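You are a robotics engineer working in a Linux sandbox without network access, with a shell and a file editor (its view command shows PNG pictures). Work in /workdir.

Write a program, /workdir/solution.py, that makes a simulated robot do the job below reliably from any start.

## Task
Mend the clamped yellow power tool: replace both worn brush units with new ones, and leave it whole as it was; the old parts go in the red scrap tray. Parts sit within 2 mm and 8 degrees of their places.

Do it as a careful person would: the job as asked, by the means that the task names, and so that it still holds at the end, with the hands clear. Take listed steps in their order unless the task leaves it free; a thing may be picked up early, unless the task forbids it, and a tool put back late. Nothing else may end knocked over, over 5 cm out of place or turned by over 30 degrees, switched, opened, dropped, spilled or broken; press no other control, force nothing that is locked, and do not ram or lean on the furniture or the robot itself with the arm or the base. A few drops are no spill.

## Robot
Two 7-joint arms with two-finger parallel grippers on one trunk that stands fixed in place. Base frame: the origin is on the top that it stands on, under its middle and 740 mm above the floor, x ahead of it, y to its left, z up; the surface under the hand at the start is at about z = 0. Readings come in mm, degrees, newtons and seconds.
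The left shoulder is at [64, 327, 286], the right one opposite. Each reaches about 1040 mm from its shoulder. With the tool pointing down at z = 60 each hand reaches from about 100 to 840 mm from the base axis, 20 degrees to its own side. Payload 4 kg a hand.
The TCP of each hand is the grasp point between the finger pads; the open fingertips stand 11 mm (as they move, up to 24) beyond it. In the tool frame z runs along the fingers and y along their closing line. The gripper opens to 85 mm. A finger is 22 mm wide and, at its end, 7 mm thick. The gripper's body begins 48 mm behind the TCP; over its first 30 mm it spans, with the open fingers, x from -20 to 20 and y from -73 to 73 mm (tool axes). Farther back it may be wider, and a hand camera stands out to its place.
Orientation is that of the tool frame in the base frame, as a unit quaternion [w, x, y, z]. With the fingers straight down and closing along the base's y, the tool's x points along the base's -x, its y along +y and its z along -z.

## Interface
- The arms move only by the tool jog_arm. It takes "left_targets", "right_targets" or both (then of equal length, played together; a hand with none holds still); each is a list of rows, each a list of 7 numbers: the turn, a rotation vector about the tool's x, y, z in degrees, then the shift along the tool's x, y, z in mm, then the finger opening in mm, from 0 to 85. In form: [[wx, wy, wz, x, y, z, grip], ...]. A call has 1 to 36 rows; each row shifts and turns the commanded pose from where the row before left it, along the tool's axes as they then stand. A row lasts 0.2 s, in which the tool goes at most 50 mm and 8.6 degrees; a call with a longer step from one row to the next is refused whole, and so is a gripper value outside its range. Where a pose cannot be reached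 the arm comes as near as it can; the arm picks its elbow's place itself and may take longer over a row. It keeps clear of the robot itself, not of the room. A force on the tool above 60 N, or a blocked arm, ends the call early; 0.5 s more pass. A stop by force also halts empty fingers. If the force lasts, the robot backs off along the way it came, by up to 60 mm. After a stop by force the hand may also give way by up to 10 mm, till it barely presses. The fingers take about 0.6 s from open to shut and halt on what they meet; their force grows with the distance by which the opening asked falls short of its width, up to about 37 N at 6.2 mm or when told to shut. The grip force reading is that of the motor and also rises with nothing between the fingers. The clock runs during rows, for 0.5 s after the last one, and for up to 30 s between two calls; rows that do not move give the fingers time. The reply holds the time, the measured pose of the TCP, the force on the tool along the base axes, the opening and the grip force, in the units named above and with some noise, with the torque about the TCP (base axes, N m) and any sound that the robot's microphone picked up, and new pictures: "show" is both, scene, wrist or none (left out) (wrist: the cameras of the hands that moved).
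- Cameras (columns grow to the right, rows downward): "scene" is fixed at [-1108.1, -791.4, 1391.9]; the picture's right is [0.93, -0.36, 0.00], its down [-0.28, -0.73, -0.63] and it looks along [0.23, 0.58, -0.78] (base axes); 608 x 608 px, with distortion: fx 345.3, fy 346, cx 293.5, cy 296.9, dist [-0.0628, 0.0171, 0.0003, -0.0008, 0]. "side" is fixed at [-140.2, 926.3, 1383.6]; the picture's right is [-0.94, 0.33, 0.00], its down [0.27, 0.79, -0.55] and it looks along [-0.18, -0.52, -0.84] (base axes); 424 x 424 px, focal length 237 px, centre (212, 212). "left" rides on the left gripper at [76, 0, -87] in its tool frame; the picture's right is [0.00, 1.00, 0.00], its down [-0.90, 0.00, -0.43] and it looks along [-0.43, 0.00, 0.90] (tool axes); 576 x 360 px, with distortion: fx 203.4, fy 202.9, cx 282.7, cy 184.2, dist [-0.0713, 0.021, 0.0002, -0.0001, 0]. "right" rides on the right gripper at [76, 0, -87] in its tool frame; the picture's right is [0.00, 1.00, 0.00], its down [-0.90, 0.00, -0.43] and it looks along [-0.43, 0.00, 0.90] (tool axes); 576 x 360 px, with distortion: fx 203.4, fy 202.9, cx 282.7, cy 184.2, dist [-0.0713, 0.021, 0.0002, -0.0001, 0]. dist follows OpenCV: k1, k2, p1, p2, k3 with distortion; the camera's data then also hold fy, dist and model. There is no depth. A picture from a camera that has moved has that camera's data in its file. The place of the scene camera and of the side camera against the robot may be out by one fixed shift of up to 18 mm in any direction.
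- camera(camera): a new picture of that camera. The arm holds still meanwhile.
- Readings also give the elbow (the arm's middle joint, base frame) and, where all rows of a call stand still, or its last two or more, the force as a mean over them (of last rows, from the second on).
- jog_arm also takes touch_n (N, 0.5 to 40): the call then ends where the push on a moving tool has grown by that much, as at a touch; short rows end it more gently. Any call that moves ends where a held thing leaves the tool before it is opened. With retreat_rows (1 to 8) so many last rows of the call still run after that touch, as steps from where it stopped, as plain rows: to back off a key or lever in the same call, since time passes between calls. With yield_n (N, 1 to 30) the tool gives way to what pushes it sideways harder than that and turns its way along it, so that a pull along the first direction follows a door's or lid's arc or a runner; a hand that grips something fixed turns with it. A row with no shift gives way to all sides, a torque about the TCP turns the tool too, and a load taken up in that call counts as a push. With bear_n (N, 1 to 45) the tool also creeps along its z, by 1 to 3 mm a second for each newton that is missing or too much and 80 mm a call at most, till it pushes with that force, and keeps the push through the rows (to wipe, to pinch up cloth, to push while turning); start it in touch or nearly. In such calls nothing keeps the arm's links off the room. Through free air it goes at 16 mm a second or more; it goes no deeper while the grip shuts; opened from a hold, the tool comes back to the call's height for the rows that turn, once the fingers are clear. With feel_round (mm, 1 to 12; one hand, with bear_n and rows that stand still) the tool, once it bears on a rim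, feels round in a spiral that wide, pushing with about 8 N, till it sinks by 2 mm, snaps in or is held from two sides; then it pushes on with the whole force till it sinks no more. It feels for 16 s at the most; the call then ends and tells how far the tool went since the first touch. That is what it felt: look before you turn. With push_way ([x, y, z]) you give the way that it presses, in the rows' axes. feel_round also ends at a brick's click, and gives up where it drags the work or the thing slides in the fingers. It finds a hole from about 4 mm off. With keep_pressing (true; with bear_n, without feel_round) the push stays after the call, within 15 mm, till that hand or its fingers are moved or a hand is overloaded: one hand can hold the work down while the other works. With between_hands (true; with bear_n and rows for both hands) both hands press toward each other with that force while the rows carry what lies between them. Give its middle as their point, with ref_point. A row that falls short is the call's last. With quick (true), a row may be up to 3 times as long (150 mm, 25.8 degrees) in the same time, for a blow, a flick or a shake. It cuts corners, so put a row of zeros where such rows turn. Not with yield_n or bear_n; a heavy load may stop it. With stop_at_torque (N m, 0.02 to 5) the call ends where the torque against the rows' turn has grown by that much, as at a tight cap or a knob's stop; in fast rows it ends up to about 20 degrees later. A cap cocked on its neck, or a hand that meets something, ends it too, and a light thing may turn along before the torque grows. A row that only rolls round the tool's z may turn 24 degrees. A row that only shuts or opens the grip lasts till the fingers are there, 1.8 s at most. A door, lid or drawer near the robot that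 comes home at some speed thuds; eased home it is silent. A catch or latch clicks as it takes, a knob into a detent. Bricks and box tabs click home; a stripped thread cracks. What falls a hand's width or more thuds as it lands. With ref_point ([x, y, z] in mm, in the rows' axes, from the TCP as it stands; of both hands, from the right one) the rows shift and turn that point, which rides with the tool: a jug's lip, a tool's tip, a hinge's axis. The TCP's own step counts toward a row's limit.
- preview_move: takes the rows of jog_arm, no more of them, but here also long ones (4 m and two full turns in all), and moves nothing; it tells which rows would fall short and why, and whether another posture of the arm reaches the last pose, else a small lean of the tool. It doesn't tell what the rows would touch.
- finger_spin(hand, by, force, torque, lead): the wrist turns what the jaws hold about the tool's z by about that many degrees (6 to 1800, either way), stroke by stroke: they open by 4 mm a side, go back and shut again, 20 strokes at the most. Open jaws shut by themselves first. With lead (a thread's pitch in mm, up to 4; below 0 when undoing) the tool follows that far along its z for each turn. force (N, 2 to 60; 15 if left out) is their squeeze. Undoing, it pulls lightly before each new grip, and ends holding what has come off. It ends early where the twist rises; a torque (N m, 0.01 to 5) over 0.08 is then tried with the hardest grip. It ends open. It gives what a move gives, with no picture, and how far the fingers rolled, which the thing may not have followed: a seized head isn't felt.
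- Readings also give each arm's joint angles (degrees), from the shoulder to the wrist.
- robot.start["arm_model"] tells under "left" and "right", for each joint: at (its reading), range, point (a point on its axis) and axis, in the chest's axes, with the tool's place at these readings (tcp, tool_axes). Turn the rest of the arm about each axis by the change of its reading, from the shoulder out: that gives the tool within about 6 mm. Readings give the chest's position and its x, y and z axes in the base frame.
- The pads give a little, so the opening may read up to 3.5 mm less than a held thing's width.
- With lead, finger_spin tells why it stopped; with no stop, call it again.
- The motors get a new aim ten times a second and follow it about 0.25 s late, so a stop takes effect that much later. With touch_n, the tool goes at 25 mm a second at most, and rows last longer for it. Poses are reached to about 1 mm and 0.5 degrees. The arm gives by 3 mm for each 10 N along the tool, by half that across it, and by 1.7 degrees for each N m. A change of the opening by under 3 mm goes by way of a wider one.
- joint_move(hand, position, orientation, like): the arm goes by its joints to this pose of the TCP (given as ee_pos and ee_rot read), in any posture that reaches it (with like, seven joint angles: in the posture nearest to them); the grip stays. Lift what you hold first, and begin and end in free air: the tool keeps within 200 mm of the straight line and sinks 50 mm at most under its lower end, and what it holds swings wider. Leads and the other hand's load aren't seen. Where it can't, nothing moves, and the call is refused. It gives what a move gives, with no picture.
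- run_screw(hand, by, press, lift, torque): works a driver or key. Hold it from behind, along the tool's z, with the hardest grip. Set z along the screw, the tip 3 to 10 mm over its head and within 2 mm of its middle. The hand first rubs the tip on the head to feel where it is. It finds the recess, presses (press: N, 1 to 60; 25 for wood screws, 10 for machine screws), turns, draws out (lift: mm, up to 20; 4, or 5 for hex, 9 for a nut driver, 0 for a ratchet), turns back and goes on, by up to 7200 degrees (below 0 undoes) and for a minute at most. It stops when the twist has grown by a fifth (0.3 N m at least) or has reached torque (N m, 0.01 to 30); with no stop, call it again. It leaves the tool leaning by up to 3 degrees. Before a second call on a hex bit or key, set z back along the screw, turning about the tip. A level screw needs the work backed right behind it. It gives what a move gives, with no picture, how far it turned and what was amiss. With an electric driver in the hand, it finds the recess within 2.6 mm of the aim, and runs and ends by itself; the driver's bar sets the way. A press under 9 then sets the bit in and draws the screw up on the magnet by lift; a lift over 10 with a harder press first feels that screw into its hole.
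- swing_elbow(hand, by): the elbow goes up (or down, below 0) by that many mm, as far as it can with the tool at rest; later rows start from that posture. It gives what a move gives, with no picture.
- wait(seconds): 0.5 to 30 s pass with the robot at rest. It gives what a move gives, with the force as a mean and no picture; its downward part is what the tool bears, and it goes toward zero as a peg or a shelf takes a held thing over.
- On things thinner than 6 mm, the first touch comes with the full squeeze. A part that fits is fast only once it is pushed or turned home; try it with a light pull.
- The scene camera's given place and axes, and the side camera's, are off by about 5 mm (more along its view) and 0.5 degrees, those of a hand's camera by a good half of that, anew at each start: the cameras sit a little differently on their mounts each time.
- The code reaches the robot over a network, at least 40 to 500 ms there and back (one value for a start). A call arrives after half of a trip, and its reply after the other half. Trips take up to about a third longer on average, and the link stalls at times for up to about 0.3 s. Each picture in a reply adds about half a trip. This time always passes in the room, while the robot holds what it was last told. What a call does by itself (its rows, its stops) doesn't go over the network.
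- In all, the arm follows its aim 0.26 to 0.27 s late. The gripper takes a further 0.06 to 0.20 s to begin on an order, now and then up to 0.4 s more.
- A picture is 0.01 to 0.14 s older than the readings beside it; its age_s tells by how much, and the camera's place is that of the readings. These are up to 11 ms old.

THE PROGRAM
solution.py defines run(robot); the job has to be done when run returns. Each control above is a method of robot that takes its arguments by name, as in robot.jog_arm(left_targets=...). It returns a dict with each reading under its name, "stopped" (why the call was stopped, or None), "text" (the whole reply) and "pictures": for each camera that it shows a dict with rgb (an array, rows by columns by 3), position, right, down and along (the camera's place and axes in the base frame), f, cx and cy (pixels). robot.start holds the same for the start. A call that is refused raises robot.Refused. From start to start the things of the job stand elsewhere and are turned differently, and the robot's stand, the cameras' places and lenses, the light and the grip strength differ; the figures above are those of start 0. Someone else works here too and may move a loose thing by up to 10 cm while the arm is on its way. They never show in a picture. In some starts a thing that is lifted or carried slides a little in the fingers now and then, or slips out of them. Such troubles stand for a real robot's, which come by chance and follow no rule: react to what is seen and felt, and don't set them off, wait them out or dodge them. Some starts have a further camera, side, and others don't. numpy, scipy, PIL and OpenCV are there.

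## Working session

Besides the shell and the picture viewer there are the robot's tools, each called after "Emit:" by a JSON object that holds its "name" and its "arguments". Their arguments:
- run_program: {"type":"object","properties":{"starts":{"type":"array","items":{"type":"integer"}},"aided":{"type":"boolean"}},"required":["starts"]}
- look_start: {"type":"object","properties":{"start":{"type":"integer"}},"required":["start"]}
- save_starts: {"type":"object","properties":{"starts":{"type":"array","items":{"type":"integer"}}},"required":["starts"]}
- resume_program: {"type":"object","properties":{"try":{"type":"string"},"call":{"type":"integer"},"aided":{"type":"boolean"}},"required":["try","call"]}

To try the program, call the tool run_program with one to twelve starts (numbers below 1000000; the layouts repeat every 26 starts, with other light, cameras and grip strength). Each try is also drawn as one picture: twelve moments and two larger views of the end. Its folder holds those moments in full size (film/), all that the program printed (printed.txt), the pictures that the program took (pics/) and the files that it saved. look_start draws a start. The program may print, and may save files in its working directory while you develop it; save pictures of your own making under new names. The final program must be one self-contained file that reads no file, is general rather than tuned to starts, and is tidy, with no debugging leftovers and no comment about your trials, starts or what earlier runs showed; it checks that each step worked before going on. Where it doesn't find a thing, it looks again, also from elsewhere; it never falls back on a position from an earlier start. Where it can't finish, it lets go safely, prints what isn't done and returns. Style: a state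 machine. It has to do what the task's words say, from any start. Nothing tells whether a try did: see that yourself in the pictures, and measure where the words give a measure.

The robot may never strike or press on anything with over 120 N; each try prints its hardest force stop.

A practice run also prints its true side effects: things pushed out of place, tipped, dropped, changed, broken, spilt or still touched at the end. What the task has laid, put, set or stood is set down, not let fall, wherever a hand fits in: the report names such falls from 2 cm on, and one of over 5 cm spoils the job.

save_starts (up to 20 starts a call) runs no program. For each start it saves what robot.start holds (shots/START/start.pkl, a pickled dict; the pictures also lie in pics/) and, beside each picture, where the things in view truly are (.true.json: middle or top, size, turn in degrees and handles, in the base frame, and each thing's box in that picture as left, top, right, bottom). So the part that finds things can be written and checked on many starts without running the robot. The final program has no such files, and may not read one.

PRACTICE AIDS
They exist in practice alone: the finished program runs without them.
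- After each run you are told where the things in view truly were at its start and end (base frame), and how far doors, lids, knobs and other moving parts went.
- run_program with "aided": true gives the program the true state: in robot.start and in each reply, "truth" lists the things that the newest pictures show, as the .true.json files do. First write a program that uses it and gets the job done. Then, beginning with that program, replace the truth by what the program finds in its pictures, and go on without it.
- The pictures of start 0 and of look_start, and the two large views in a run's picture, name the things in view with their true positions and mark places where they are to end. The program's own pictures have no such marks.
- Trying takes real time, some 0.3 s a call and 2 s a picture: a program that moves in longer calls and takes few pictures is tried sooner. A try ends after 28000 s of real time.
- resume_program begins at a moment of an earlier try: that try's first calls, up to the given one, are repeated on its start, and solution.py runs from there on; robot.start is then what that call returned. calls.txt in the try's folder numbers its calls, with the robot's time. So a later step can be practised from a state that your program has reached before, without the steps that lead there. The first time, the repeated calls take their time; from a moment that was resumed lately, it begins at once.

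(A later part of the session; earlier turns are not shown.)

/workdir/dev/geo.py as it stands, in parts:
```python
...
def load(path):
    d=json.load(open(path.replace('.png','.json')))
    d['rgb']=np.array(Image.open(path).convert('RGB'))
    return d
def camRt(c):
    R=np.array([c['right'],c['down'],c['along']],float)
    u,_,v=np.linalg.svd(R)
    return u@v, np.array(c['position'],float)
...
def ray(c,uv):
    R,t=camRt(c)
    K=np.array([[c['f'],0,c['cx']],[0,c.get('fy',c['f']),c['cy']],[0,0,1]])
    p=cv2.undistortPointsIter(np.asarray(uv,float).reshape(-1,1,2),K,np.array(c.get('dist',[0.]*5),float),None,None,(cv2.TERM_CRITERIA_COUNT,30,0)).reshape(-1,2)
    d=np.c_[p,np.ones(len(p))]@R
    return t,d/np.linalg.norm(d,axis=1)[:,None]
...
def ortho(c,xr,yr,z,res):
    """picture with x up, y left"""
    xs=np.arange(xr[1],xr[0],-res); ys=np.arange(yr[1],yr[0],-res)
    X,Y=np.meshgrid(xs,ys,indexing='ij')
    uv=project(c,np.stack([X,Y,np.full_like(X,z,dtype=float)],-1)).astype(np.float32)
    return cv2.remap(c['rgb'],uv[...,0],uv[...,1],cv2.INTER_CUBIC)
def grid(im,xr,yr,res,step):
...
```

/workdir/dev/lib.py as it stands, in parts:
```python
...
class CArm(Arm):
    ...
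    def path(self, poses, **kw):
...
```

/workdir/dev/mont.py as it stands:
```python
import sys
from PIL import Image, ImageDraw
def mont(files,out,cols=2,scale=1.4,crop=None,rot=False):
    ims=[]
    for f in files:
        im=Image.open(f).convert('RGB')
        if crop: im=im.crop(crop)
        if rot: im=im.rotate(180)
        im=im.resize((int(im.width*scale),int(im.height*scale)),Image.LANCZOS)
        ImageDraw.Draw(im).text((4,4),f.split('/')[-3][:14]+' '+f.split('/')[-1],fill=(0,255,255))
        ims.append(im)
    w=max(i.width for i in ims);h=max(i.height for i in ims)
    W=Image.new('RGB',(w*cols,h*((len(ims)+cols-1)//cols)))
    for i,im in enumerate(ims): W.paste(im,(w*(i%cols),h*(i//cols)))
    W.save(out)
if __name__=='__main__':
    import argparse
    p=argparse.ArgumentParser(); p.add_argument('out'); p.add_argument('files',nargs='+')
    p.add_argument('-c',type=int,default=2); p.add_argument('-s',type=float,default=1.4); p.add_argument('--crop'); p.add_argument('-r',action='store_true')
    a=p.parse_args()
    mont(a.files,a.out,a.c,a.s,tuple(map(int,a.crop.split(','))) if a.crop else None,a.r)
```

```bash
cd /workdir; cat runs/010_start16/printed.txt | cut -c1-200; ls runs/010_start16/pics/*.png
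```

```text
path [ 350. -300.  330.] err [ 0.4 -5.6 -1. ] rot [0.11 0.   0.  ] f [-0.5  0.4 -0.5] tq [ 0.03  0.01 -0.02] open 85.0 0.1 None []
path [151.   5. 130.] err [ 0.7 -0.2 -1.1] rot [ 0.32 -0.   -0.16] f [-0.3  0.   0.6] tq [-0.06 -0.01  0.02] open 85.2 0.1 None []
path [151.   5. 110.] err [-0.5 -0.3 -0.7] rot [ 0.16 -0.   -0.16] f [ 0.1 -0.1  0.3] tq [0.01 0.04 0.01] open 85.2 0.1 None []
path [151.   5.  78.] err [-1.2  0.5 -1. ] rot [ 0.08 -0.08 -0.16] f [-0.5 -0.1  0.5] tq [ 0.   -0.02 -0.01] open 85.2 0.0 None []
path [151.   5.  78.] err [-1.1  0.5 -0.7] rot [ 0.08 -0.08 -0.16] f [0.  0.3 0. ] tq [ 0.02 -0.01  0.01] open 85.2 0.0 None []
path [151.8   4.6  78.5] err [-0.4  0.  -1. ] rot [ 0.16 -0.   -0.16] f [-0.4 -0.1  0.4] tq [0.01 0.   0.  ] open 85.2 0.0 None []
path [151.5   4.9  78.8] err [-0.5  0.1 -0.3] rot [ 0.16 -0.   -0.16] f [-0.4  0.9 -0.2] tq [-0.04 -0.02  0.02] open 85.2 0.1 None []
path [151.5   4.9  78.5] err [-0.5  0.1  0. ] rot [ 0.08 -0.08 -0.16] f [ 1.  -0.6  0.8] tq [-0.06 -0.02  0.02] open 85.2 0.1 None []
path [151.5   4.9  78.1] err [-0.5  0.2  0.4] rot [ 0.08 -0.08 -0.16] f [-0.7  0.6  0.1] tq [-0.01  0.03  0.  ] open 85.2 0.1 None []
path [151.5   4.9  78.1] err [-0.5  0.2  0.5] rot [ 0.08 -0.08 -0.16] f [ 0.3 -0.6  1.2] tq [0.01 0.   0.02] open 57.9 30.3 None []
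still [151.    5.1  78.6] f [-0.3  0.5 -0.1] tq [-0.01  0.01  0.01] open 57.9 29.8
path [151.   5. 100.] err [ 0.1 -0.2 -0.4] rot [ 0.08 -0.08 -0.16] f [0.4 0.3 0. ] tq [ 0.04  0.   -0.01] open 57.9 29.2 None ['heard: pop']
path [151.   5. 200.] err [-0.8 -1.8 -1.7] rot [ 0.08  0.08 -0.16] f [-0.1  0.   0.4] tq [0.01 0.01 0.02] open 57.9 29.6 None []
path [230. 150. 330.] err [-4.3  0.2  1.4] rot [ 0.08  0.08 -0.16] f [ 1.6 -0.1  0. ] tq [ 0.01  0.02 -0.01] open 57.9 29.1 None []
path [330. 480. 330.] err [-1.5  3.4  1.6] rot [ 0.08  0.08 -0.16] f [-0.2 -0.8 -1.2] tq [-0.03 -0.02 -0.02] open 57.9 29.5 None []
[23.7, -1.8, 52.8, 103.1, 1.5, 77.9, 118.9]
path [200. -20. 250.] err [-2.9 -0.5  0. ] rot [0. 0. 0.] f [-0.2 -0.3 -0.2] tq [ 0.04  0.02 -0.01] open 85.0 0.0 None []
path [200.  17. 130.] err [-0.4  0.4  2.1] rot [-0.11  0.    0.  ] f [ 0.1  0.4 -0.1] tq [ 0.   -0.01  0.  ] open 85.0 0.2 None []
path [227.  17. 100.] err [-0.1  0.8  0.2] rot [0. 0. 0.] f [-0.7 -0.3 -0.8] tq [ 0.    0.   -0.02] open 85.0 0.1 None []
path [168.  17. 110.] err [-0.7 -1.  -0.6] rot [0. 0. 0.] f [0.3 0.3 0.7] tq [ 0.03 -0.02  0.02] open 32.4 0.1 None []
path [168.  17.  84.] err [-1.4  0.2  3.1] rot [ 0.34  0.   -0.11] f [ 0.1 -0.3  5.7] tq [ 0.12  0.07 -0.02] open 32.6 0.8 None []
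path [168.  17.  84.] err [-1.4  0.   3.2] rot [ 0.34  0.   -0.11] f [0.  0.3 6.4] tq [ 0.11  0.05 -0.01] open 32.6 0.8 None []
path [169.   17.   81.8] err [-0.9  1.1  4. ] rot [ 0.46  0.   -0.11] f [ 0.6 -1.1  9. ] tq [0.18 0.06 0.  ] open 32.6 0.9 None []
path [168.9  16.2  80.5] err [-0.7  2.5  4.9] rot [ 0.69  0.   -0.11] f [ 1.   0.4 10.3] tq [ 0.23  0.1  -0.01] open 33.2 1.8 None []
path [168.8  15.   79.5] err [1.4 2.2 3.2] rot [ 0.57 -0.23 -0.34] f [ 2.9 -0.1  7.1] tq [ 0.14  0.04 -0.06] open 32.8 0.8 None []
path [167.2  14.9  80.4] err [2.9 2.2 2.4] rot [ 0.46 -0.34 -0.34] f [4.8 0.7 7.2] tq [ 0.16 -0.04 -0.09] open 32.8 0.5 None []
path [167.2  14.9  80.4] err [3.1 1.8 3.9] rot [ 0.23 -0.34  0.11] f [ 4.7 -0.6  9.8] tq [ 0.02 -0.02  0.01] open 15.9 30.2 None []
still [170.3  16.7  84.2] f [ 5.3 -0.5  9.8] tq [0.   0.01 0.01] open 15.9 30.1
path [167.2  14.9  82.4] err [3.1 1.8 1.9] rot [ 0.23 -0.34  0.11] f [ 6.9 -0.1  4.3] tq [ 0.06 -0.1   0.  ] open 15.9 30.1 None []
still [170.3  16.7  84.3] f [ 5.9 -0.6  5.2] tq [ 0.02 -0.15 -0.02] open 15.9 30.0
path [167.2  14.9  84.4] err [ 3.   1.6 -0. ] rot [ 0.23 -0.34  0.11] f [4.3 1.8 0.8] tq [ 0.06 -0.1   0.  ] open 15.9 29.1 None []
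still [170.2  16.5  84.5] f [4.1 1.2 0.3] tq [ 0.03 -0.07 -0.05] open 15.9 29.9
path [167.2  14.9  86.4] err [ 2.9  1.2 -0.8] rot [ 0.23 -0.34  0.  ] f [ 5.6  1.1 -2.1] tq [ 0.05 -0.14 -0.01] open 15.9 29.2 None []
still [170.1  16.   85.9] f [ 5.1  2.3 -2.4] tq [ 0.06 -0.16 -0.03] open 15.9 29.6
path [167.2  14.9  88.4] err [ 3.   1.4 -1. ] rot [ 0.23 -0.34  0.  ] f [ 4.9  1.1 -2.1] tq [ 0.04 -0.12 -0.06] open 15.9 30.0 None []
still [170.1  16.3  87.5] f [ 4.9  2.  -2.2] tq [ 0.08 -0.15 -0.02] open 15.9 30.0
path [167.2  14.9  90.4] err [ 2.6  1.2 -1.2] rot [ 0.34 -0.57  0.  ] f [ 6.5  3.1 -2.8] tq [ 0.09 -0.26 -0.03] open 15.9 30.0 None []
still [169.8  16.1  89.4] f [ 7.6  2.7 -3.2] tq [ 0.06 -0.21 -0.03] open 15.9 30.1
path [167.2  14.9  92.4] err [ 2.6  1.1 -1.9] rot [ 0.34 -0.69  0.  ] f [ 6.8  1.8 -2.8] tq [ 0.06 -0.27 -0.01] open 15.9 29.5 None []
still [169.8  16.   90.6] f [ 6.4  2.  -1.9] tq [ 0.07 -0.25 -0.05] open 15.9 30.1
path [167.2  14.9  94.4] err [ 2.8  1.1 -1.7] rot [ 0.46 -0.46  0.  ] f [ 5.8  2.8 -1.5] tq [ 0.09 -0.2  -0.01] open 15.9 29.6 None []
still [169.9  16.   92.9] f [ 5.9  3.5 -2.4] tq [ 0.13 -0.2  -0.05] open 15.9 29.4
path [167.2  14.9  96.4] err [-0.3 -0.7 -0.2] rot [ 0.   -0.23  0.23] f [ 1.  -0.2  1.1] tq [-0.01  0.   -0.02] open 15.9 30.0 None []
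still [167.   14.5  96.1] f [ 0.3  0.2 -0.7] tq [ 0.01 -0.07 -0.01] open 15.9 30.1
path [167.2  14.9  98.4] err [-1.6 -0.5  0.1] rot [ 0.11 -0.11  0.23] f [0.9 0.1 1.1] tq [-0.03  0.   -0.04] open 15.9 29.9 None []
still [165.7  14.7  98.6] f [ 0.4 -0.4  0.6] tq [0.01 0.02 0.  ] open 15.9 30.4
path [167.2  14.9 100.4] err [-1.2  0.4 -0.4] rot [0.11 0.   0.23] f [ 0.  -0.2 -1.1] tq [-0.02  0.01  0.01] open 15.9 30.1 None []
still [166.   15.1  99.7] f [ 0.2  0.1 -0.1] tq [ 0.   -0.03  0.  ] open 15.9 29.4
path [167.2  14.9 102.4] err [-1.   0.2 -1.6] rot [0.11 0.   0.23] f [-0.4  0.3  0.3] tq [-0.03 -0.01  0.  ] open 15.9 29.7 None []
still [166.2  15.  100.7] f [ 0.   0.1 -0.6] tq [-0.02  0.01  0.02] open 15.9 29.8
path [167.2  14.9 104.4] err [-1.4 -0.1 -1.2] rot [0.   0.   0.23] f [-0.7  0.6 -0.5] tq [-0.01  0.01 -0.01] open 15.9 29.5 None []
still [165.8  14.9 103.2] f [0.1 0.  0. ] tq [0.02 0.   0.  ] open 15.9 29.9
path [168.  17. 150.] err [ 1.2 -0.4  0.4] rot [0.   0.   0.23] f [-0.1 -0.4  0. ] tq [ 0.    0.   -0.01] open 15.9 30.1 None []
   T {'name': 'worn brush unit', 'centre': [167.0, 17.0, 125.0], 'size': [16.0, 15.0, 25.0], 'yaw': -90.0, 'tilt': 1, 'foot_top_z': [112.0, 138.0]}
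   T {'name': 'worn brush unit', 'centre': [134.0, 17.0, 59.0], 'size': [16.0, 15.0, 25.0], 'yaw': 90.0, 'tilt': 0, 'foot_top_z': [46.0, 71.0]}
path [ 120. -120.  150.] err [-0.3 -3.8 -1.9] rot [-0.01  0.02  0.11] f [ 0.7 -0.5  0.2] tq [-0.03  0.03  0.01] open 15.9 29.6 None []
path [  48. -205.   80.] err [-2.5 -1.3  2.1] rot [ 0.1  -0.09  0.13] f [-0.8  1.   0.3] tq [0.   0.01 0.  ] open 15.9 30.0 None []
path [  48. -205.   20.] err [-2.6 -0.3 21.8] rot [-0.01 -0.09  0.13] f [0.  0.8 1.8] tq [0.04 0.   0.01] open 15.9 30.4 stopped in row 2 (right hand): the force on the tool changed by as much as was 
still [  45.5 -205.4   41.8] f [ 0.4 -0.2 -0.2] tq [ 0.02 -0.01  0.01] open 15.9 29.5
   T {'name': 'worn brush unit', 'centre': [43.0, -215.0, 18.0], 'size': [16.0, 15.0, 25.0], 'yaw': -90.0, 'tilt': 21, 'foot_top_z': [4.0, 33.0]}
path [  45.4 -205.3   41.8] err [ 0.1 -0.2  0. ] rot [0. 0. 0.] f [ 0.2 -0.3  0. ] tq [ 0.02  0.01 -0.04] open 32.3 0.1 None []
still [  45.5 -205.4   41.8] f [ 0.2 -0.3  0.5] tq [-0.02  0.    0.02] open 32.3 0.1
path [  45.4 -182.8   97.4] err [ 3.3 -1.5 -1.2] rot [0.22 0.   0.  ] f [-0.2  0.4  0.2] tq [0.   0.01 0.02] open 32.3 0.1 None []
   T {'name': 'worn brush unit', 'centre': [43.0, -220.0, 17.0], 'size': [16.0, 15.0, 25.0], 'yaw': -90.0, 'tilt': 0, 'foot_top_z': [4.0, 29.0]}
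path [ 120. -120.  150.] err [ 1.7 -0.3  0.4] rot [ 0.11  0.2  -0.16] f [0.  0.3 0.8] tq [-0.04  0.03 -0.02] open 32.3 0.0 None []
path [168.  17. 150.] err [ 4.5  0.1 -1. ] rot [-0.34  0.23  0.11] f [-0.3  0.  -0.8] tq [-0.02 -0.02 -0.02] open 32.3 0.0 None []
path [134.  17. 110.] err [2.2 0.7 0.3] rot [-0.34  0.11  0.11] f [ 1.3 -0.2  0.5] tq [-0.02 -0.01  0.01] open 32.3 0.1 None []
path [134.  17.  84.] err [3.5 1.4 3.8] rot [ 0.11 -0.11  0.11] f [0.  0.6 6.8] tq [ 0.15 -0.07 -0.03] open 32.3 0.3 None []
path [134.  17.  84.] err [3.5 1.3 3.8] rot [ 0.23 -0.11  0.11] f [-0.2  0.7  6.8] tq [ 0.13 -0.08 -0.05] open 32.3 0.3 None []
path [131.6  16.1  81.3] err [5.4 3.8 5.7] rot [ 1.03 -0.46 -0.11] f [ 2.5  2.2 12. ] tq [ 0.25 -0.16  0.  ] open 33.3 1.9 None []
path [129.5  14.1  79.2] err [6.6 4.6 7.5] rot [ 1.49 -0.69 -0.34] f [ 5.8  2.3 16. ] tq [ 0.37 -0.31 -0.05] open 33.7 3.1 None []
path [128.   12.9  77.4] err [2.7 0.6 4.9] rot [ 0.92 -0.34 -0.11] f [0.2 0.2 1.5] tq [-0.01 -0.06  0.02] open 32.5 0.3 stopped in row 1 (right hand): the force on the tool passed its limit at 60 N (t
path [133.   16.   83.5] err [-1.2  0.4  0. ] rot [-0.11 -0.    0.11] f [-1.5  0.   0.2] tq [-0.02  0.02  0.04] open 32.0 0.0 None []
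path [133.   16.   83.5] err [-0.9  0.2  1.5] rot [-0.23 -0.    0.11] f [-3.4 -1.4  4.4] tq [-0.1   0.05 -0.01] open 16.0 29.8 None []
still [132.1  16.1  85. ] f [-3.7 -1.9  4.5] tq [-0.12  0.05 -0.04] open 16.0 29.3
path [133.   16.   85.5] err [-0.8  0.2 -0.2] rot [-0.12  0.11  0.23] f [-3.2  0.   0.1] tq [-0.02  0.15  0.02] open 16.0 30.1 None []
still [132.2  16.1  85.4] f [-3.4 -0.2 -0.6] tq [-0.04  0.05 -0.01] open 16.0 29.6
path [133.   16.   87.5] err [-0.8 -0.2 -0.5] rot [-0.    0.23  0.23] f [-5.   0.3 -1.2] tq [0.06 0.13 0.03] open 16.0 30.0 None []
still [132.2  15.7  87.1] f [-4.1  0.4 -0.9] tq [ 0.04  0.11 -0.01] open 16.0 30.4
path [133.   16.   89.5] err [-0.7 -0.2 -1.2] rot [-0.12  0.11  0.23] f [-3.8 -0.5 -0.2] tq [-0.03  0.1   0.  ] open 16.0 29.8 None []
still [132.3  15.7  88.4] f [-3.9  0.2 -1.5] tq [-0.01  0.18  0.01] open 16.0 30.0
path [133.   16.   91.5] err [-0.8  0.2 -0.8] rot [-0.12  0.23  0.23] f [-3.3  0.5 -1.5] tq [-0.03  0.12 -0.03] open 16.0 29.7 None []
still [132.2  16.2  90.8] f [-3.2 -0.9 -0.3] tq [0.02 0.14 0.  ] open 16.0 30.5
path [133.   16.   93.5] err [-1.  -0.  -1.1] rot [-0.    0.11  0.23] f [-2.6  0.4 -0.4] tq [0.04 0.09 0.  ] open 16.0 29.7 None []
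still [132.1  15.9  92.4] f [-2.6  1.3 -1.3] tq [ 0.03  0.06 -0.01] open 16.0 30.0
path [133.   16.   95.5] err [-0.9 -0.4 -0.4] rot [-0.    0.11  0.23] f [-2.2  0.6 -0.5] tq [0.02 0.14 0.01] open 16.0 29.5 None []
still [132.1  15.5  95.2] f [-3.1  0.6 -0.7] tq [ 0.02  0.13 -0.02] open 16.0 29.7
path [133.   16.   97.5] err [-0.2  0.7 -0.1] rot [-0.   -0.    0.11] f [-0.4  0.2 -0.7] tq [ 0.   -0.01  0.  ] open 16.0 30.0 None []
still [132.4  16.3  97.1] f [-0.5 -0.3 -0.2] tq [-0.01  0.    0.01] open 16.0 29.9
path [133.   16.   99.5] err [-1.  -0.4 -0.5] rot [-0.11 -0.    0.11] f [0.9 0.  0.2] tq [ 0.03 -0.01 -0.01] open 16.0 29.9 None []
still [132.   15.4  98.9] f [ 1.1 -0.2 -0.1] tq [0.01 0.02 0.03] open 16.0 30.0
path [133.   16.  101.5] err [-0.1 -0.6 -0.3] rot [-0.11 -0.    0.11] f [0.2 0.  0.5] tq [ 0.01 -0.01 -0.01] open 16.0 30.3 None []
still [132.9  15.2 101. ] f [ 0.7 -0.6 -0.7] tq [-0.05  0.    0.01] open 16.0 29.6
path [133.   16.  103.5] err [-0.9 -0.8 -0.2] rot [-0.11 -0.    0.11] f [-0.3 -0.5 -1.1] tq [0.01 0.02 0.01] open 16.0 29.8 None []
still [132.2  15.1 103. ] f [0.3 0.2 0.6] tq [ 0.   -0.03 -0.02] open 16.0 29.4
path [133.   16.  105.5] err [-0.4  0.2 -1.2] rot [-0.11 -0.    0.11] f [-0.3 -0.4  0.3] tq [ 0.   -0.04  0.  ] open 16.0 29.5 None []
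still [132.5  16.  104.1] f [ 0.4 -0.1  0.1] tq [-0.02  0.01  0.04] open 16.0 29.5
path [133.   16.  107.5] err [-0.7 -0.1 -1. ] rot [-0.11 -0.    0.11] f [-0.1  0.3 -0.2] tq [0.02 0.02 0.03] open 16.0 30.0 None []
still [132.2  15.8 106.4] f [ 0.1  0.5 -0.5] tq [ 0.   -0.02  0.01] open 16.0 30.2
path [134.  17. 150.] err [0.3 0.7 0.5] rot [-0.11 -0.    0.11] f [-1.1 -0.3  0. ] tq [-0.02 -0.01 -0.01] open 16.0 29.1 None []
   T {'name': 'worn brush unit', 'centre': [43.0, -220.0, 17.0], 'size': [16.0, 15.0, 25.0], 'yaw': -90.0, 'tilt': 0, 'foot_top_z': [4.0, 29.0]}
   T {'name': 'worn brush unit', 'centre': [136.0, 18.0, 124.0], 'size': [16.0, 15.0, 25.0], 'yaw': 90.0, 'tilt': 2, 'foot_top_z': [111.0, 137.0]}
path [ 120. -120.  150.] err [-2.   1.6 -0.2] rot [-0.01  0.02  0.11] f [-0.3 -0.8  0.3] tq [-0.01  0.   -0.02] open 16.0 29.7 None []
path [  14. -205.   80.] err [-1.6  0.  -0.1] rot [-0.01  0.    0.  ] f [-0.3 -0.3 -0.1] tq [0.02 0.   0.02] open 16.0 30.1 None []
path [  14. -205.   20.] err [-0.4 -0.2 22.7] rot [-0.01  0.    0.  ] f [-0.2  0.1  1.4] tq [0. 0. 0.] open 16.0 30.2 stopped in row 2 (right hand): the force on the tool changed by as much as was ask
still [  13.6 -205.1   42.7] f [0.4 0.3 0.4] tq [-0.02  0.    0.01] open 16.0 29.7
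   T {'name': 'worn brush unit', 'centre': [43.0, -220.0, 17.0], 'size': [16.0, 15.0, 25.0], 'yaw': -90.0, 'tilt': 0, 'foot_top_z': [4.0, 29.0]}
   T {'name': 'worn brush unit', 'centre': [16.0, -215.0, 18.0], 'size': [16.0, 15.0, 25.0], 'yaw': 90.0, 'tilt': 20, 'foot_top_z': [4.0, 33.0]}
path [  13.6 -205.2   42.7] err [ 0.   0.1 -0.1] rot [0. 0. 0.] f [-0.1 -0.3 -0.8] tq [ 0.05  0.02 -0.04] open 31.8 0.0 None []
still [  13.6 -205.1   42.7] f [0.7 0.4 0.5] tq [0.   0.02 0.02] open 31.8 0.1
path [  13.6 -182.7   98.3] err [-0.7  0.5 -1.6] rot [0.11 0.02 0.11] f [0.5 0.1 0.4] tq [-0.02 -0.02  0.01] open 31.8 0.1 None []
   T {'name': 'worn brush unit', 'centre': [43.0, -220.0, 17.0], 'size': [16.0, 15.0, 25.0], 'yaw': -90.0, 'tilt': 0, 'foot_top_z': [4.0, 29.0]}
   T {'name': 'worn brush unit', 'centre': [16.0, -220.0, 17.0], 'size': [16.0, 15.0, 25.0], 'yaw': 90.0, 'tilt': 0, 'foot_top_z': [4.0, 29.0]}
path [ 120. -120.  150.] err [-1.4  0.  -1.3] rot [0. 0. 0.] f [ 0.2 -0.3  0.1] tq [ 0.    0.   -0.01] open 31.8 0.0 None []
path [168.  17. 150.] err [0.2 2.1 0.1] rot [-0.46 -0.23 -0.11] f [-0.4 -0.7 -0.6] tq [ 0.02  0.   -0.02] open 31.8 0.1 None []
path [168.  17. 100.] err [ 0.3  0.3 -1.3] rot [-0.34 -0.23 -0.11] f [ 0.4 -0.6 -0.4] tq [-0.02 -0.01  0.01] open 85.3 0.0 None []
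path [227.  17. 100.] err [-1.1 -0.6 -1.3] rot [-0.34 -0.23 -0.11] f [-0.6  0.6  0.3] tq [0.   0.   0.01] open 85.3 0.1 None []
path [151. -55. 100.] err [-0.9 -0.2 -0.3] rot [ 0.   -0.16 -0.  ] f [ 0.5 -1.   0.1] tq [0.02 0.02 0.03] open 85.3 0.0 None []
path [151. -20. 100.] err [-1.6  0.  -0.9] rot [-0.24 -0.08  0.08] f [-0.2 -0.5  0. ] tq [0.02 0.   0.  ] open 85.3 0.0 None []
path [134.  17. 100.] err [-0.4  1.1  0. ] rot [-0.23  0.11  0.03] f [-0.4 -1.  -0.5] tq [ 0.01 -0.01 -0.01] open 85.3 0.0 None []
path [150. 100. 220.] err [-1.   1.9 -1.3] rot [-0.23 -0.    0.15] f [-0.5 -0.6 -0.8] tq [-0.03  0.01 -0.01] open 85.3 0.0 None []
path [ 17. 160. 200.] err [-2.  3.  0.] rot [-0.34 -0.    0.15] f [ 0.  -0.3  0.6] tq [-0.03  0.02  0.01] open 85.3 0.1 None []
path [ 17. 160. 100.] err [-3.1 -0.8 -2.7] rot [-0.34 -0.    0.15] f [ 0.2 -0.7  0.2] tq [-0.02  0.   -0.01] open 85.3 0.1 None []
path [-20. 165.  50.] err [ 0.3 -1.   1.8] rot [-0.23 -0.    0.15] f [-0.3 -0.7 -0.6] tq [-0.04 -0.03 -0.02] open 85.3 0.0 None []
path [ 17. 165.  60.] err [-0.2  0.3 -0.1] rot [-0.23  0.11  0.15] f [ 0.2  0.3 -0.4] tq [ 0.   -0.02 -0.02] open 85.3 0.1 None []
   T {'name': 'new brush unit', 'centre': [12.0, 144.0, 17.0], 'size': [16.0, 15.0, 25.0], 'yaw': -101.0, 'tilt': 0, 'foot_top_z': [4.0, 29.0]}
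   T {'name': 'new brush unit', 'centre': [20.0, 187.0, 17.0], 'size': [16.0, 15.0, 25.0], 'yaw': -93.0, 'tilt': 0, 'foot_top_z': [4.0, 29.0]}
path [ 17. 150. 100.] err [ 0.5  1.  -0.6] rot [-0.08 -0.24  0.16] f [ 1.6  0.1 -0.4] tq [ 0.02  0.02 -0.03] open 85.3 0.0 None []
path [ 17. 130.  60.] err [0.3 0.1 0. ] rot [-0.16 -0.32 -0.  ] f [-0.9  0.6 -0.1] tq [ 0.01  0.02 -0.01] open 85.3 0.0 None []
path [ 17. 165. 100.] err [ 0.7  1.  -1.5] rot [-0.34  0.    0.23] f [0.1 0.6 0.7] tq [-0.04  0.   -0.01] open 85.3 0.0 None []
path [ 17. 165.  60.] err [-0.7 -0.1 -1.8] rot [-0.23 -0.11 -0.11] f [ 0.6  0.3 -1. ] tq [-0.01 -0.01  0.06] open 85.3 0.1 None []
path [ 50. 165.  40.] err [ 0.5  1.5 -1.5] rot [-0.23 -0.11 -0.11] f [-0.1 -0.9 -0.3] tq [0.   0.01 0.01] open 85.3 0.0 None []
runs/010_start16/pics/000_left.png
runs/010_start16/pics/000_right.png
runs/010_start16/pics/000_scene.png
runs/010_start16/pics/000_side.png
runs/010_start16/pics/006_left.png
runs/010_start16/pics/026_right.png
runs/010_start16/pics/029_right.png
runs/010_start16/pics/037_right.png
runs/010_start16/pics/040_right.png
runs/010_start16/pics/070_right.png
runs/010_start16/pics/074_right.png
runs/010_start16/pics/077_right.png
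runs/010_start16/pics/082_right.png
runs/010_start16/pics/087_right.png
runs/010_start16/pics/095_right.png
runs/010_start16/pics/098_right.png
runs/010_start16/pics/128_right.png
runs/010_start16/pics/132_right.png
runs/010_start16/pics/135_right.png
runs/010_start16/pics/140_right.png
runs/010_start16/pics/144_right.png
runs/010_start16/pics/147_right.png
runs/010_start16/pics/149_right.png
runs/010_start16/pics/151_right.png
runs/010_start16/pics/154_right.png
runs/010_start16/pics/158_right.png
runs/010_start16/pics/160_right.png
runs/010_start16/pics/163_right.png
runs/010_start16/pics/166_right.png
runs/010_start16/pics/170_right.png
runs/010_start16/pics/172_right.png
```

```bash
cd /workdir; P=runs/010_start16/pics; python3 dev/mont.py pics/m1.png $P/{026,029,037,070,144,147,149,151,154}_right.png -r -c 3 -s 2.6 --crop 183,50,383,250;  python3 dev/mont.py pics/m2.png $P/{158,160,163,166,170,172}_right.png -r -c 2 -s 1.4
```

```text
(no output)
```

View /workdir/pics/m1.png

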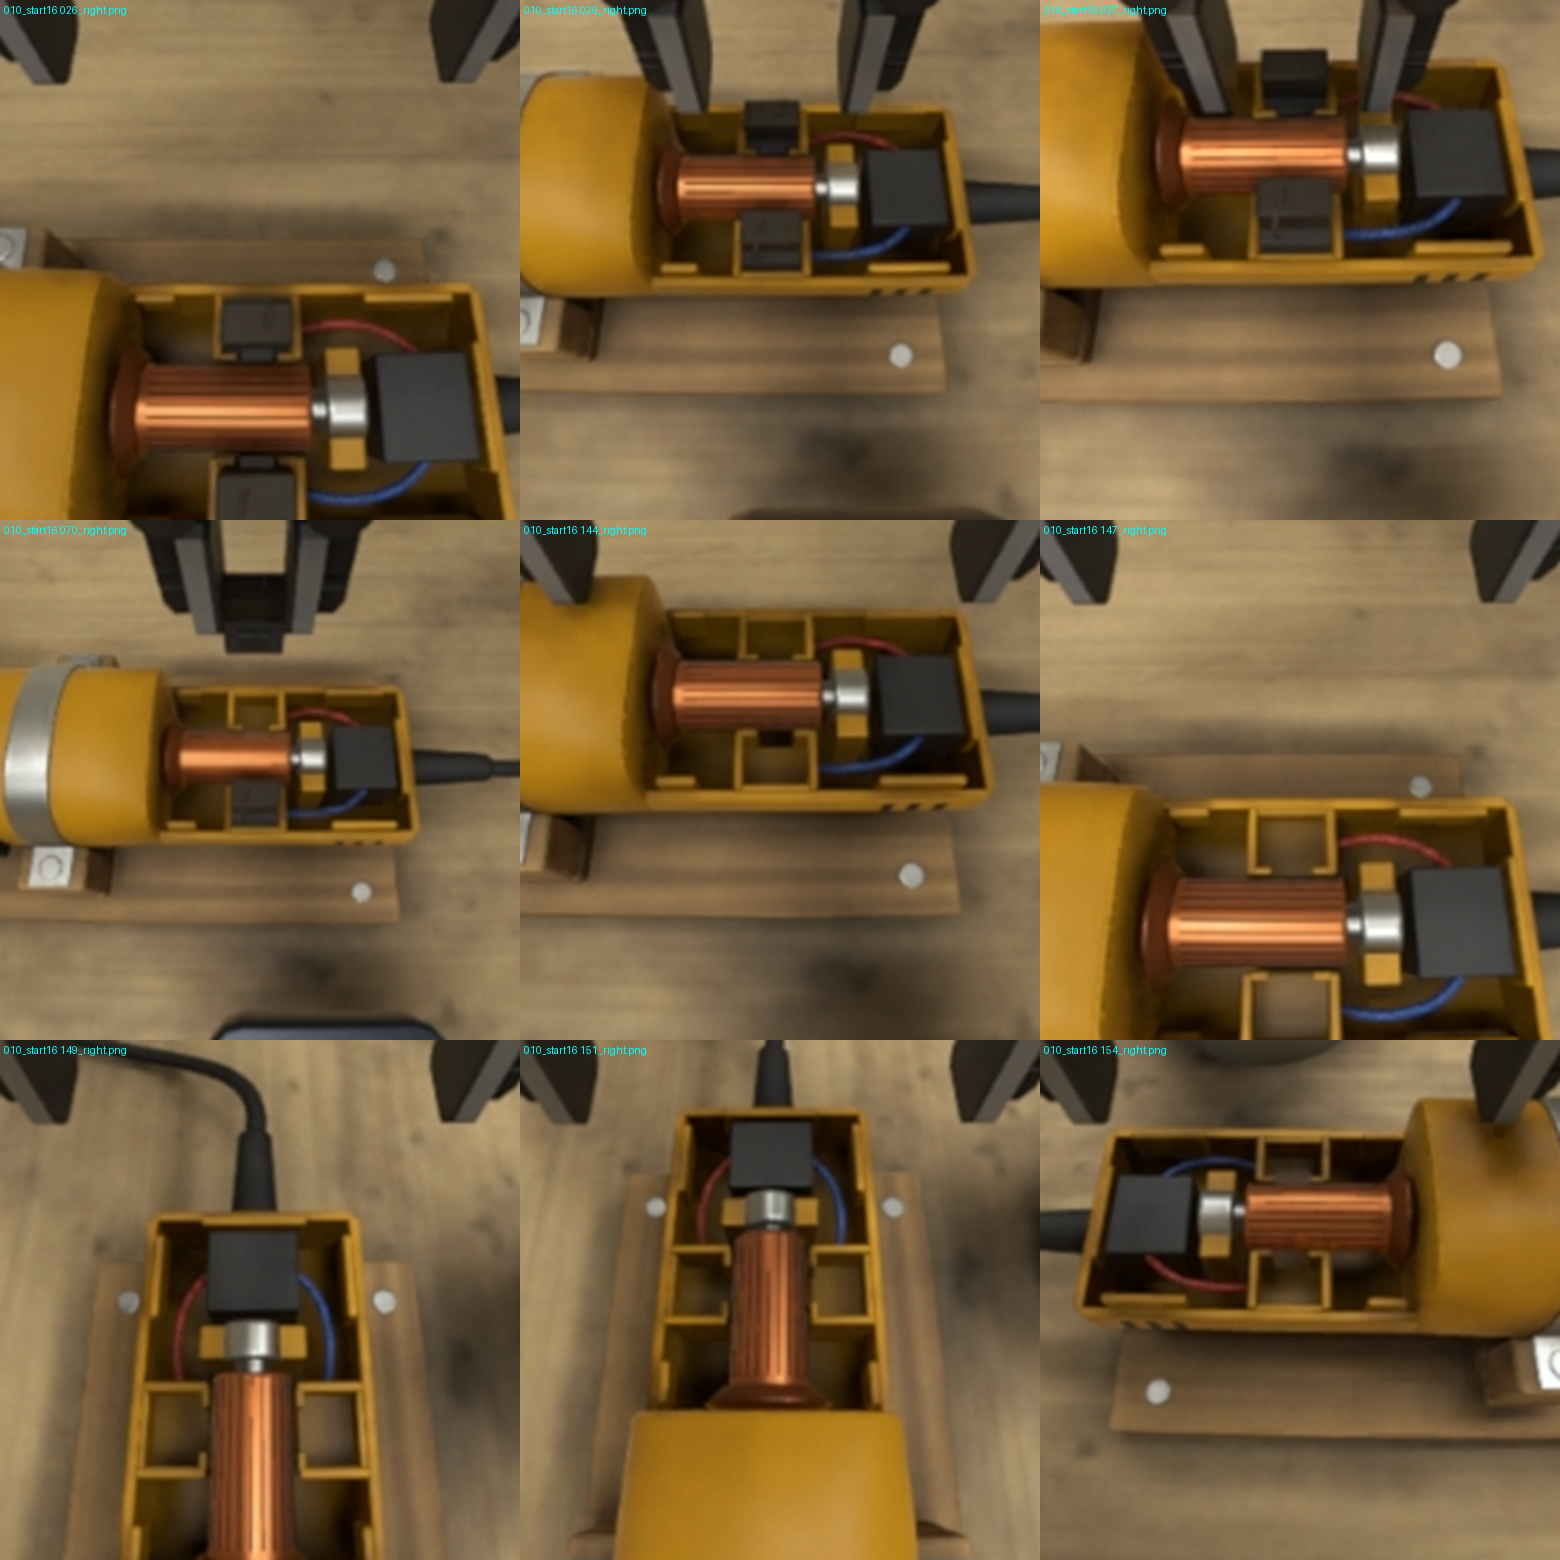

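View /workdir/pics/m2.png

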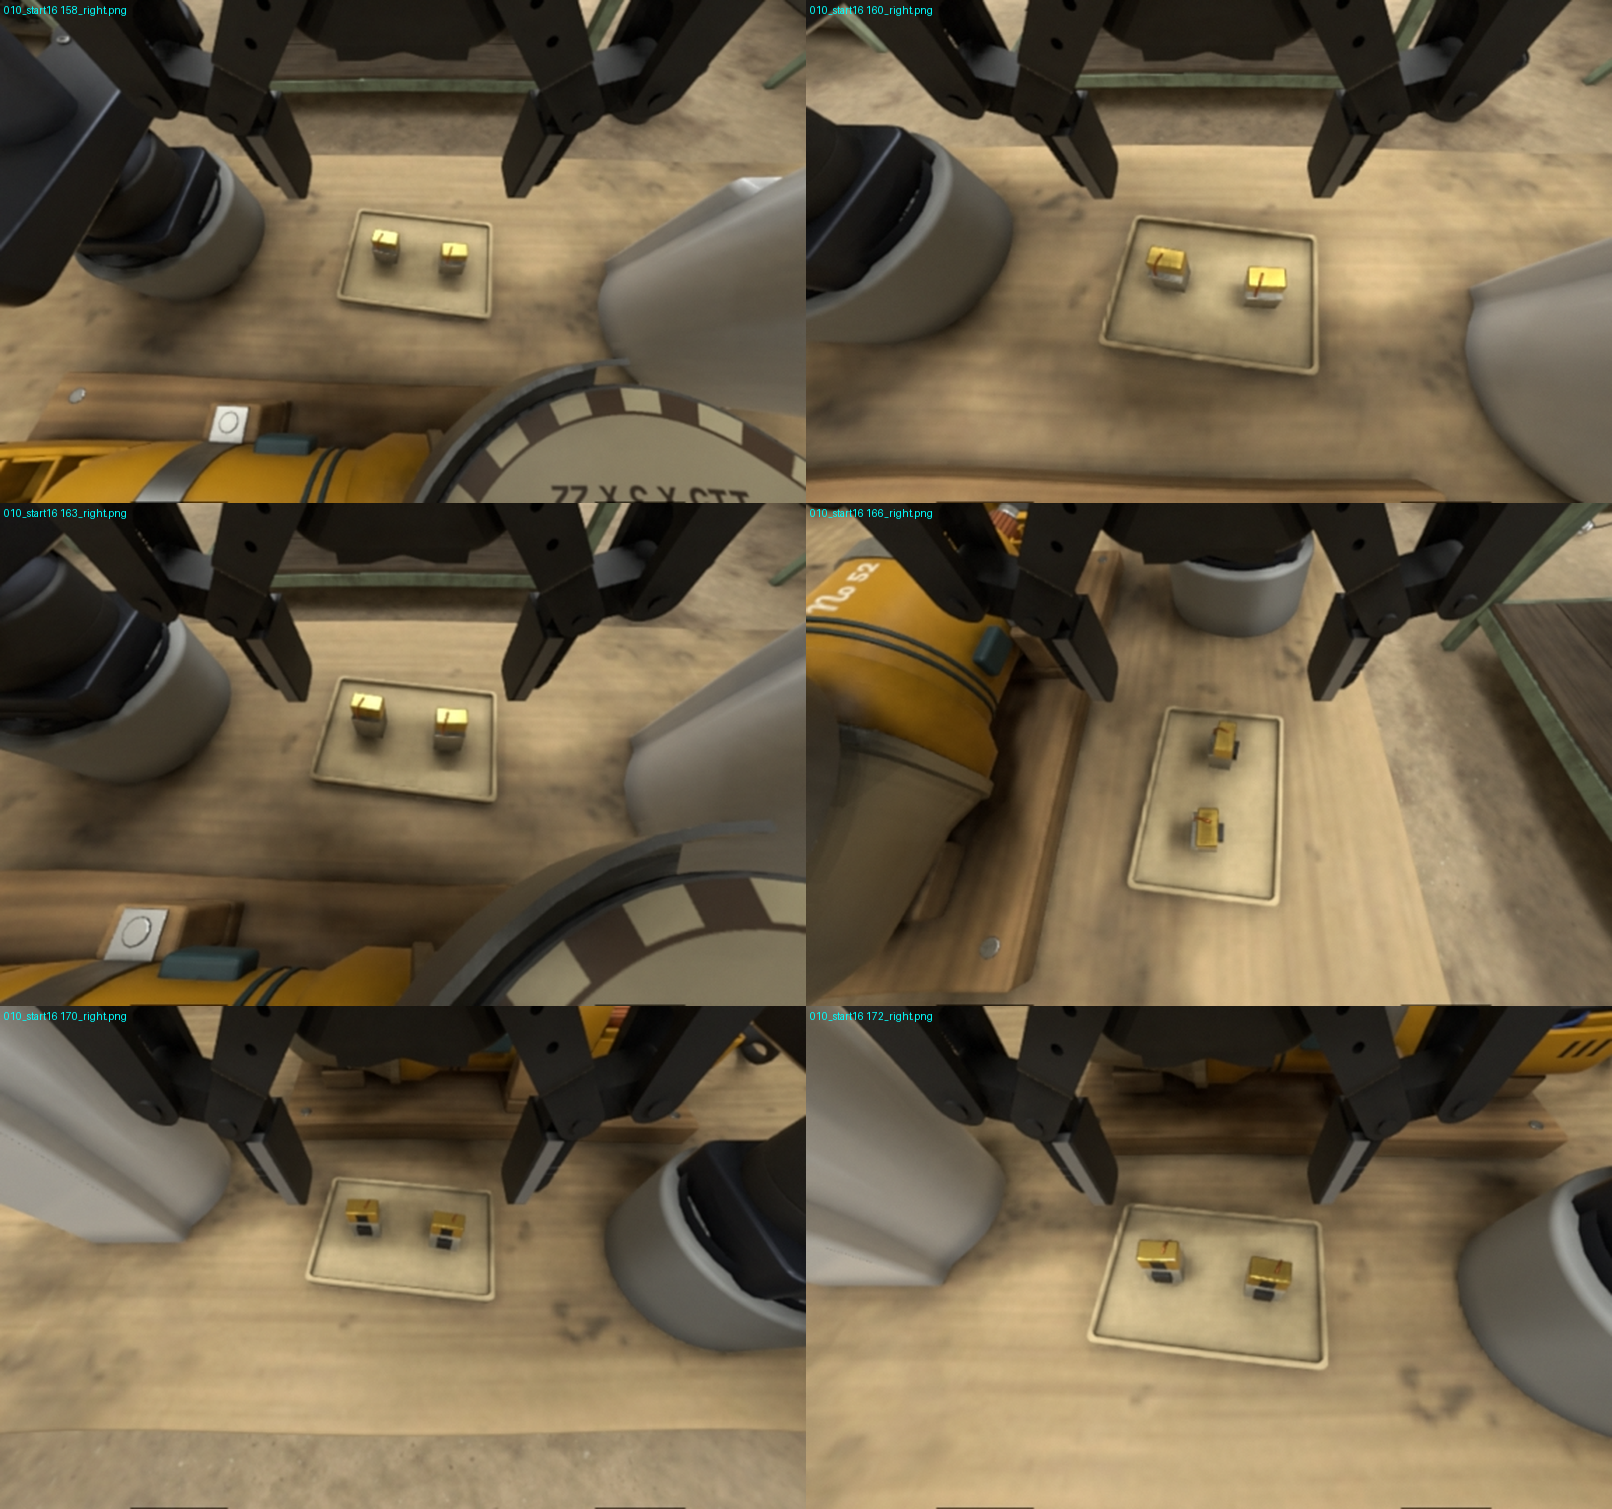

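```bash
cd /workdir; cat > dev/ba.py <<'EOF'
import sys; sys.path.insert(0,'/workdir/dev')
from geo import *
from scipy.optimize import least_squares
from scipy.spatial.transform import Rotation as Rot
import glob, itertools
def corrected(c,m):
    R,t=camRt(c)
    d=dict(c); d['position']=t+R.T@m[:3]
    S=Rot.from_rotvec(np.radians(m[3:6])).as_matrix().T@R
    d['right'],d['down'],d['along']=S
    if len(m)>6: d['f']=c['f']*(1+m[6]/100); d['fy']=c['fy']*(1+m[6]/100)
    if len(m)>7: d['cx']=c['cx']+m[7]; d['cy']=c['cy']+m[8]
    return d
def matches(cs):
    sift=cv2.SIFT_create(contrastThreshold=0.015,enable_precise_upscale=True)
    F=[]
    for c in cs:
        g=cv2.cvtColor(c['rgb'],cv2.COLOR_RGB2GRAY)
        mask=np.zeros_like(g); mask[4:215,4:-4]=255
        k,d=sift.detectAndCompute(g,mask); F.append((np.array([p.pt for p in k]),d))
    M=[]
    for i,j in itertools.combinations(range(len(cs)),2):
        if np.linalg.norm(np.array(cs[i]['position'])-cs[j]['position'])<25: continue
        ms=[a for a,b in cv2.BFMatcher().knnMatch(F[i][1],F[j][1],k=2) if a.distance<0.7*b.distance]
        if len(ms)<5: continue
        a=F[i][0][[m.queryIdx for m in ms]]; b=F[j][0][[m.trainIdx for m in ms]]
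        e=epi(cs[i],cs[j],a,b); ok=np.abs(e)<12
        if ok.sum()>4: M.append((i,j,a[ok],b[ok]))
    return M
def epi(c1,c2,a,b):
    t1,d1=ray(c1,a); t2,d2=ray(c2,b)
    B=t2-t1
    e=np.einsum('ij,ij->i',np.cross(B,d1),d2)
    return 203*e/np.sqrt((np.cross(B,d1)**2).sum(1)+(np.cross(B,d2)**2).sum(1))
def solve(cs,M,n=6):
    def f(m):
        cc=[corrected(c,m) for c in cs]
        return np.concatenate([epi(cc[i],cc[j],a,b) for i,j,a,b in M])
    r=least_squares(f,np.zeros(n),loss='soft_l1',f_scale=0.5)
    r=least_squares(f,r.x,loss='cauchy',f_scale=0.2)
    return r
if __name__=='__main__':
    fs=sum([sorted(glob.glob(f'runs/{r}/pics/*_right.png'))[1:] for r in sys.argv[1:]],[])
    cs=[load(f) for f in fs]
    M=matches(cs); print(len(cs),len(M),sum(len(m[2]) for m in M))
    for n in (6,7,9):
        r=solve(cs,M,n); print(np.round(r.x,3),np.median(np.abs(r.fun)))
    for k in range(3):
        r=solve(cs,M[k::3],6); print(np.round(r.x,3),np.median(np.abs(r.fun)))
EOF
time python3 dev/ba.py 010_start16 005_start16
```

```text
35 229 12110
[-1.875 -1.184 -2.961 -0.115  0.227  0.168] 0.1252367473551495
[-1.906 -1.287 -2.651 -0.148  0.239  0.171 -0.189] 0.12394536080085948
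[-1.951 -1.426 -2.495 -0.018  0.254  0.173 -0.147  0.006 -0.599] 0.12173412319507013
[-1.996 -1.083 -2.997 -0.118  0.25   0.193] 0.12259632321961557
[-1.72  -0.873 -3.538 -0.102  0.219  0.167] 0.12249831335952859
[-1.819 -1.415 -2.83  -0.122  0.205  0.152] 0.12648784825645246
real	0m20.124s
user	0m27.730s
sys	0m0.296s
```

```bash
cd /workdir; cat > dev/o1.py <<'EOF'
import sys; sys.path.insert(0,'/workdir/dev')
from ba import *
m=np.array([-1.875,-1.184,-2.961,-0.115,0.227,0.168])
P='runs/010_start16/pics/%03d_right.png'
z=float(sys.argv[1])
xr=(115,187); yr=(-46,56); res=0.125
ims=[]
for n in (144,147,149,151,154,26):
    c=corrected(load(P%n),m)
    im=ortho(c,xr,yr,z,res)
    im=(255*(im/255.)**0.7).astype(np.uint8)
    ims.append(grid(im,xr,yr,res,5))
Image.fromarray(np.vstack([np.hstack(ims[i:i+2]) for i in (0,2,4)])).save('pics/m1.png')
EOF
python3 dev/o1.py 56
```

```text
(no output)
```

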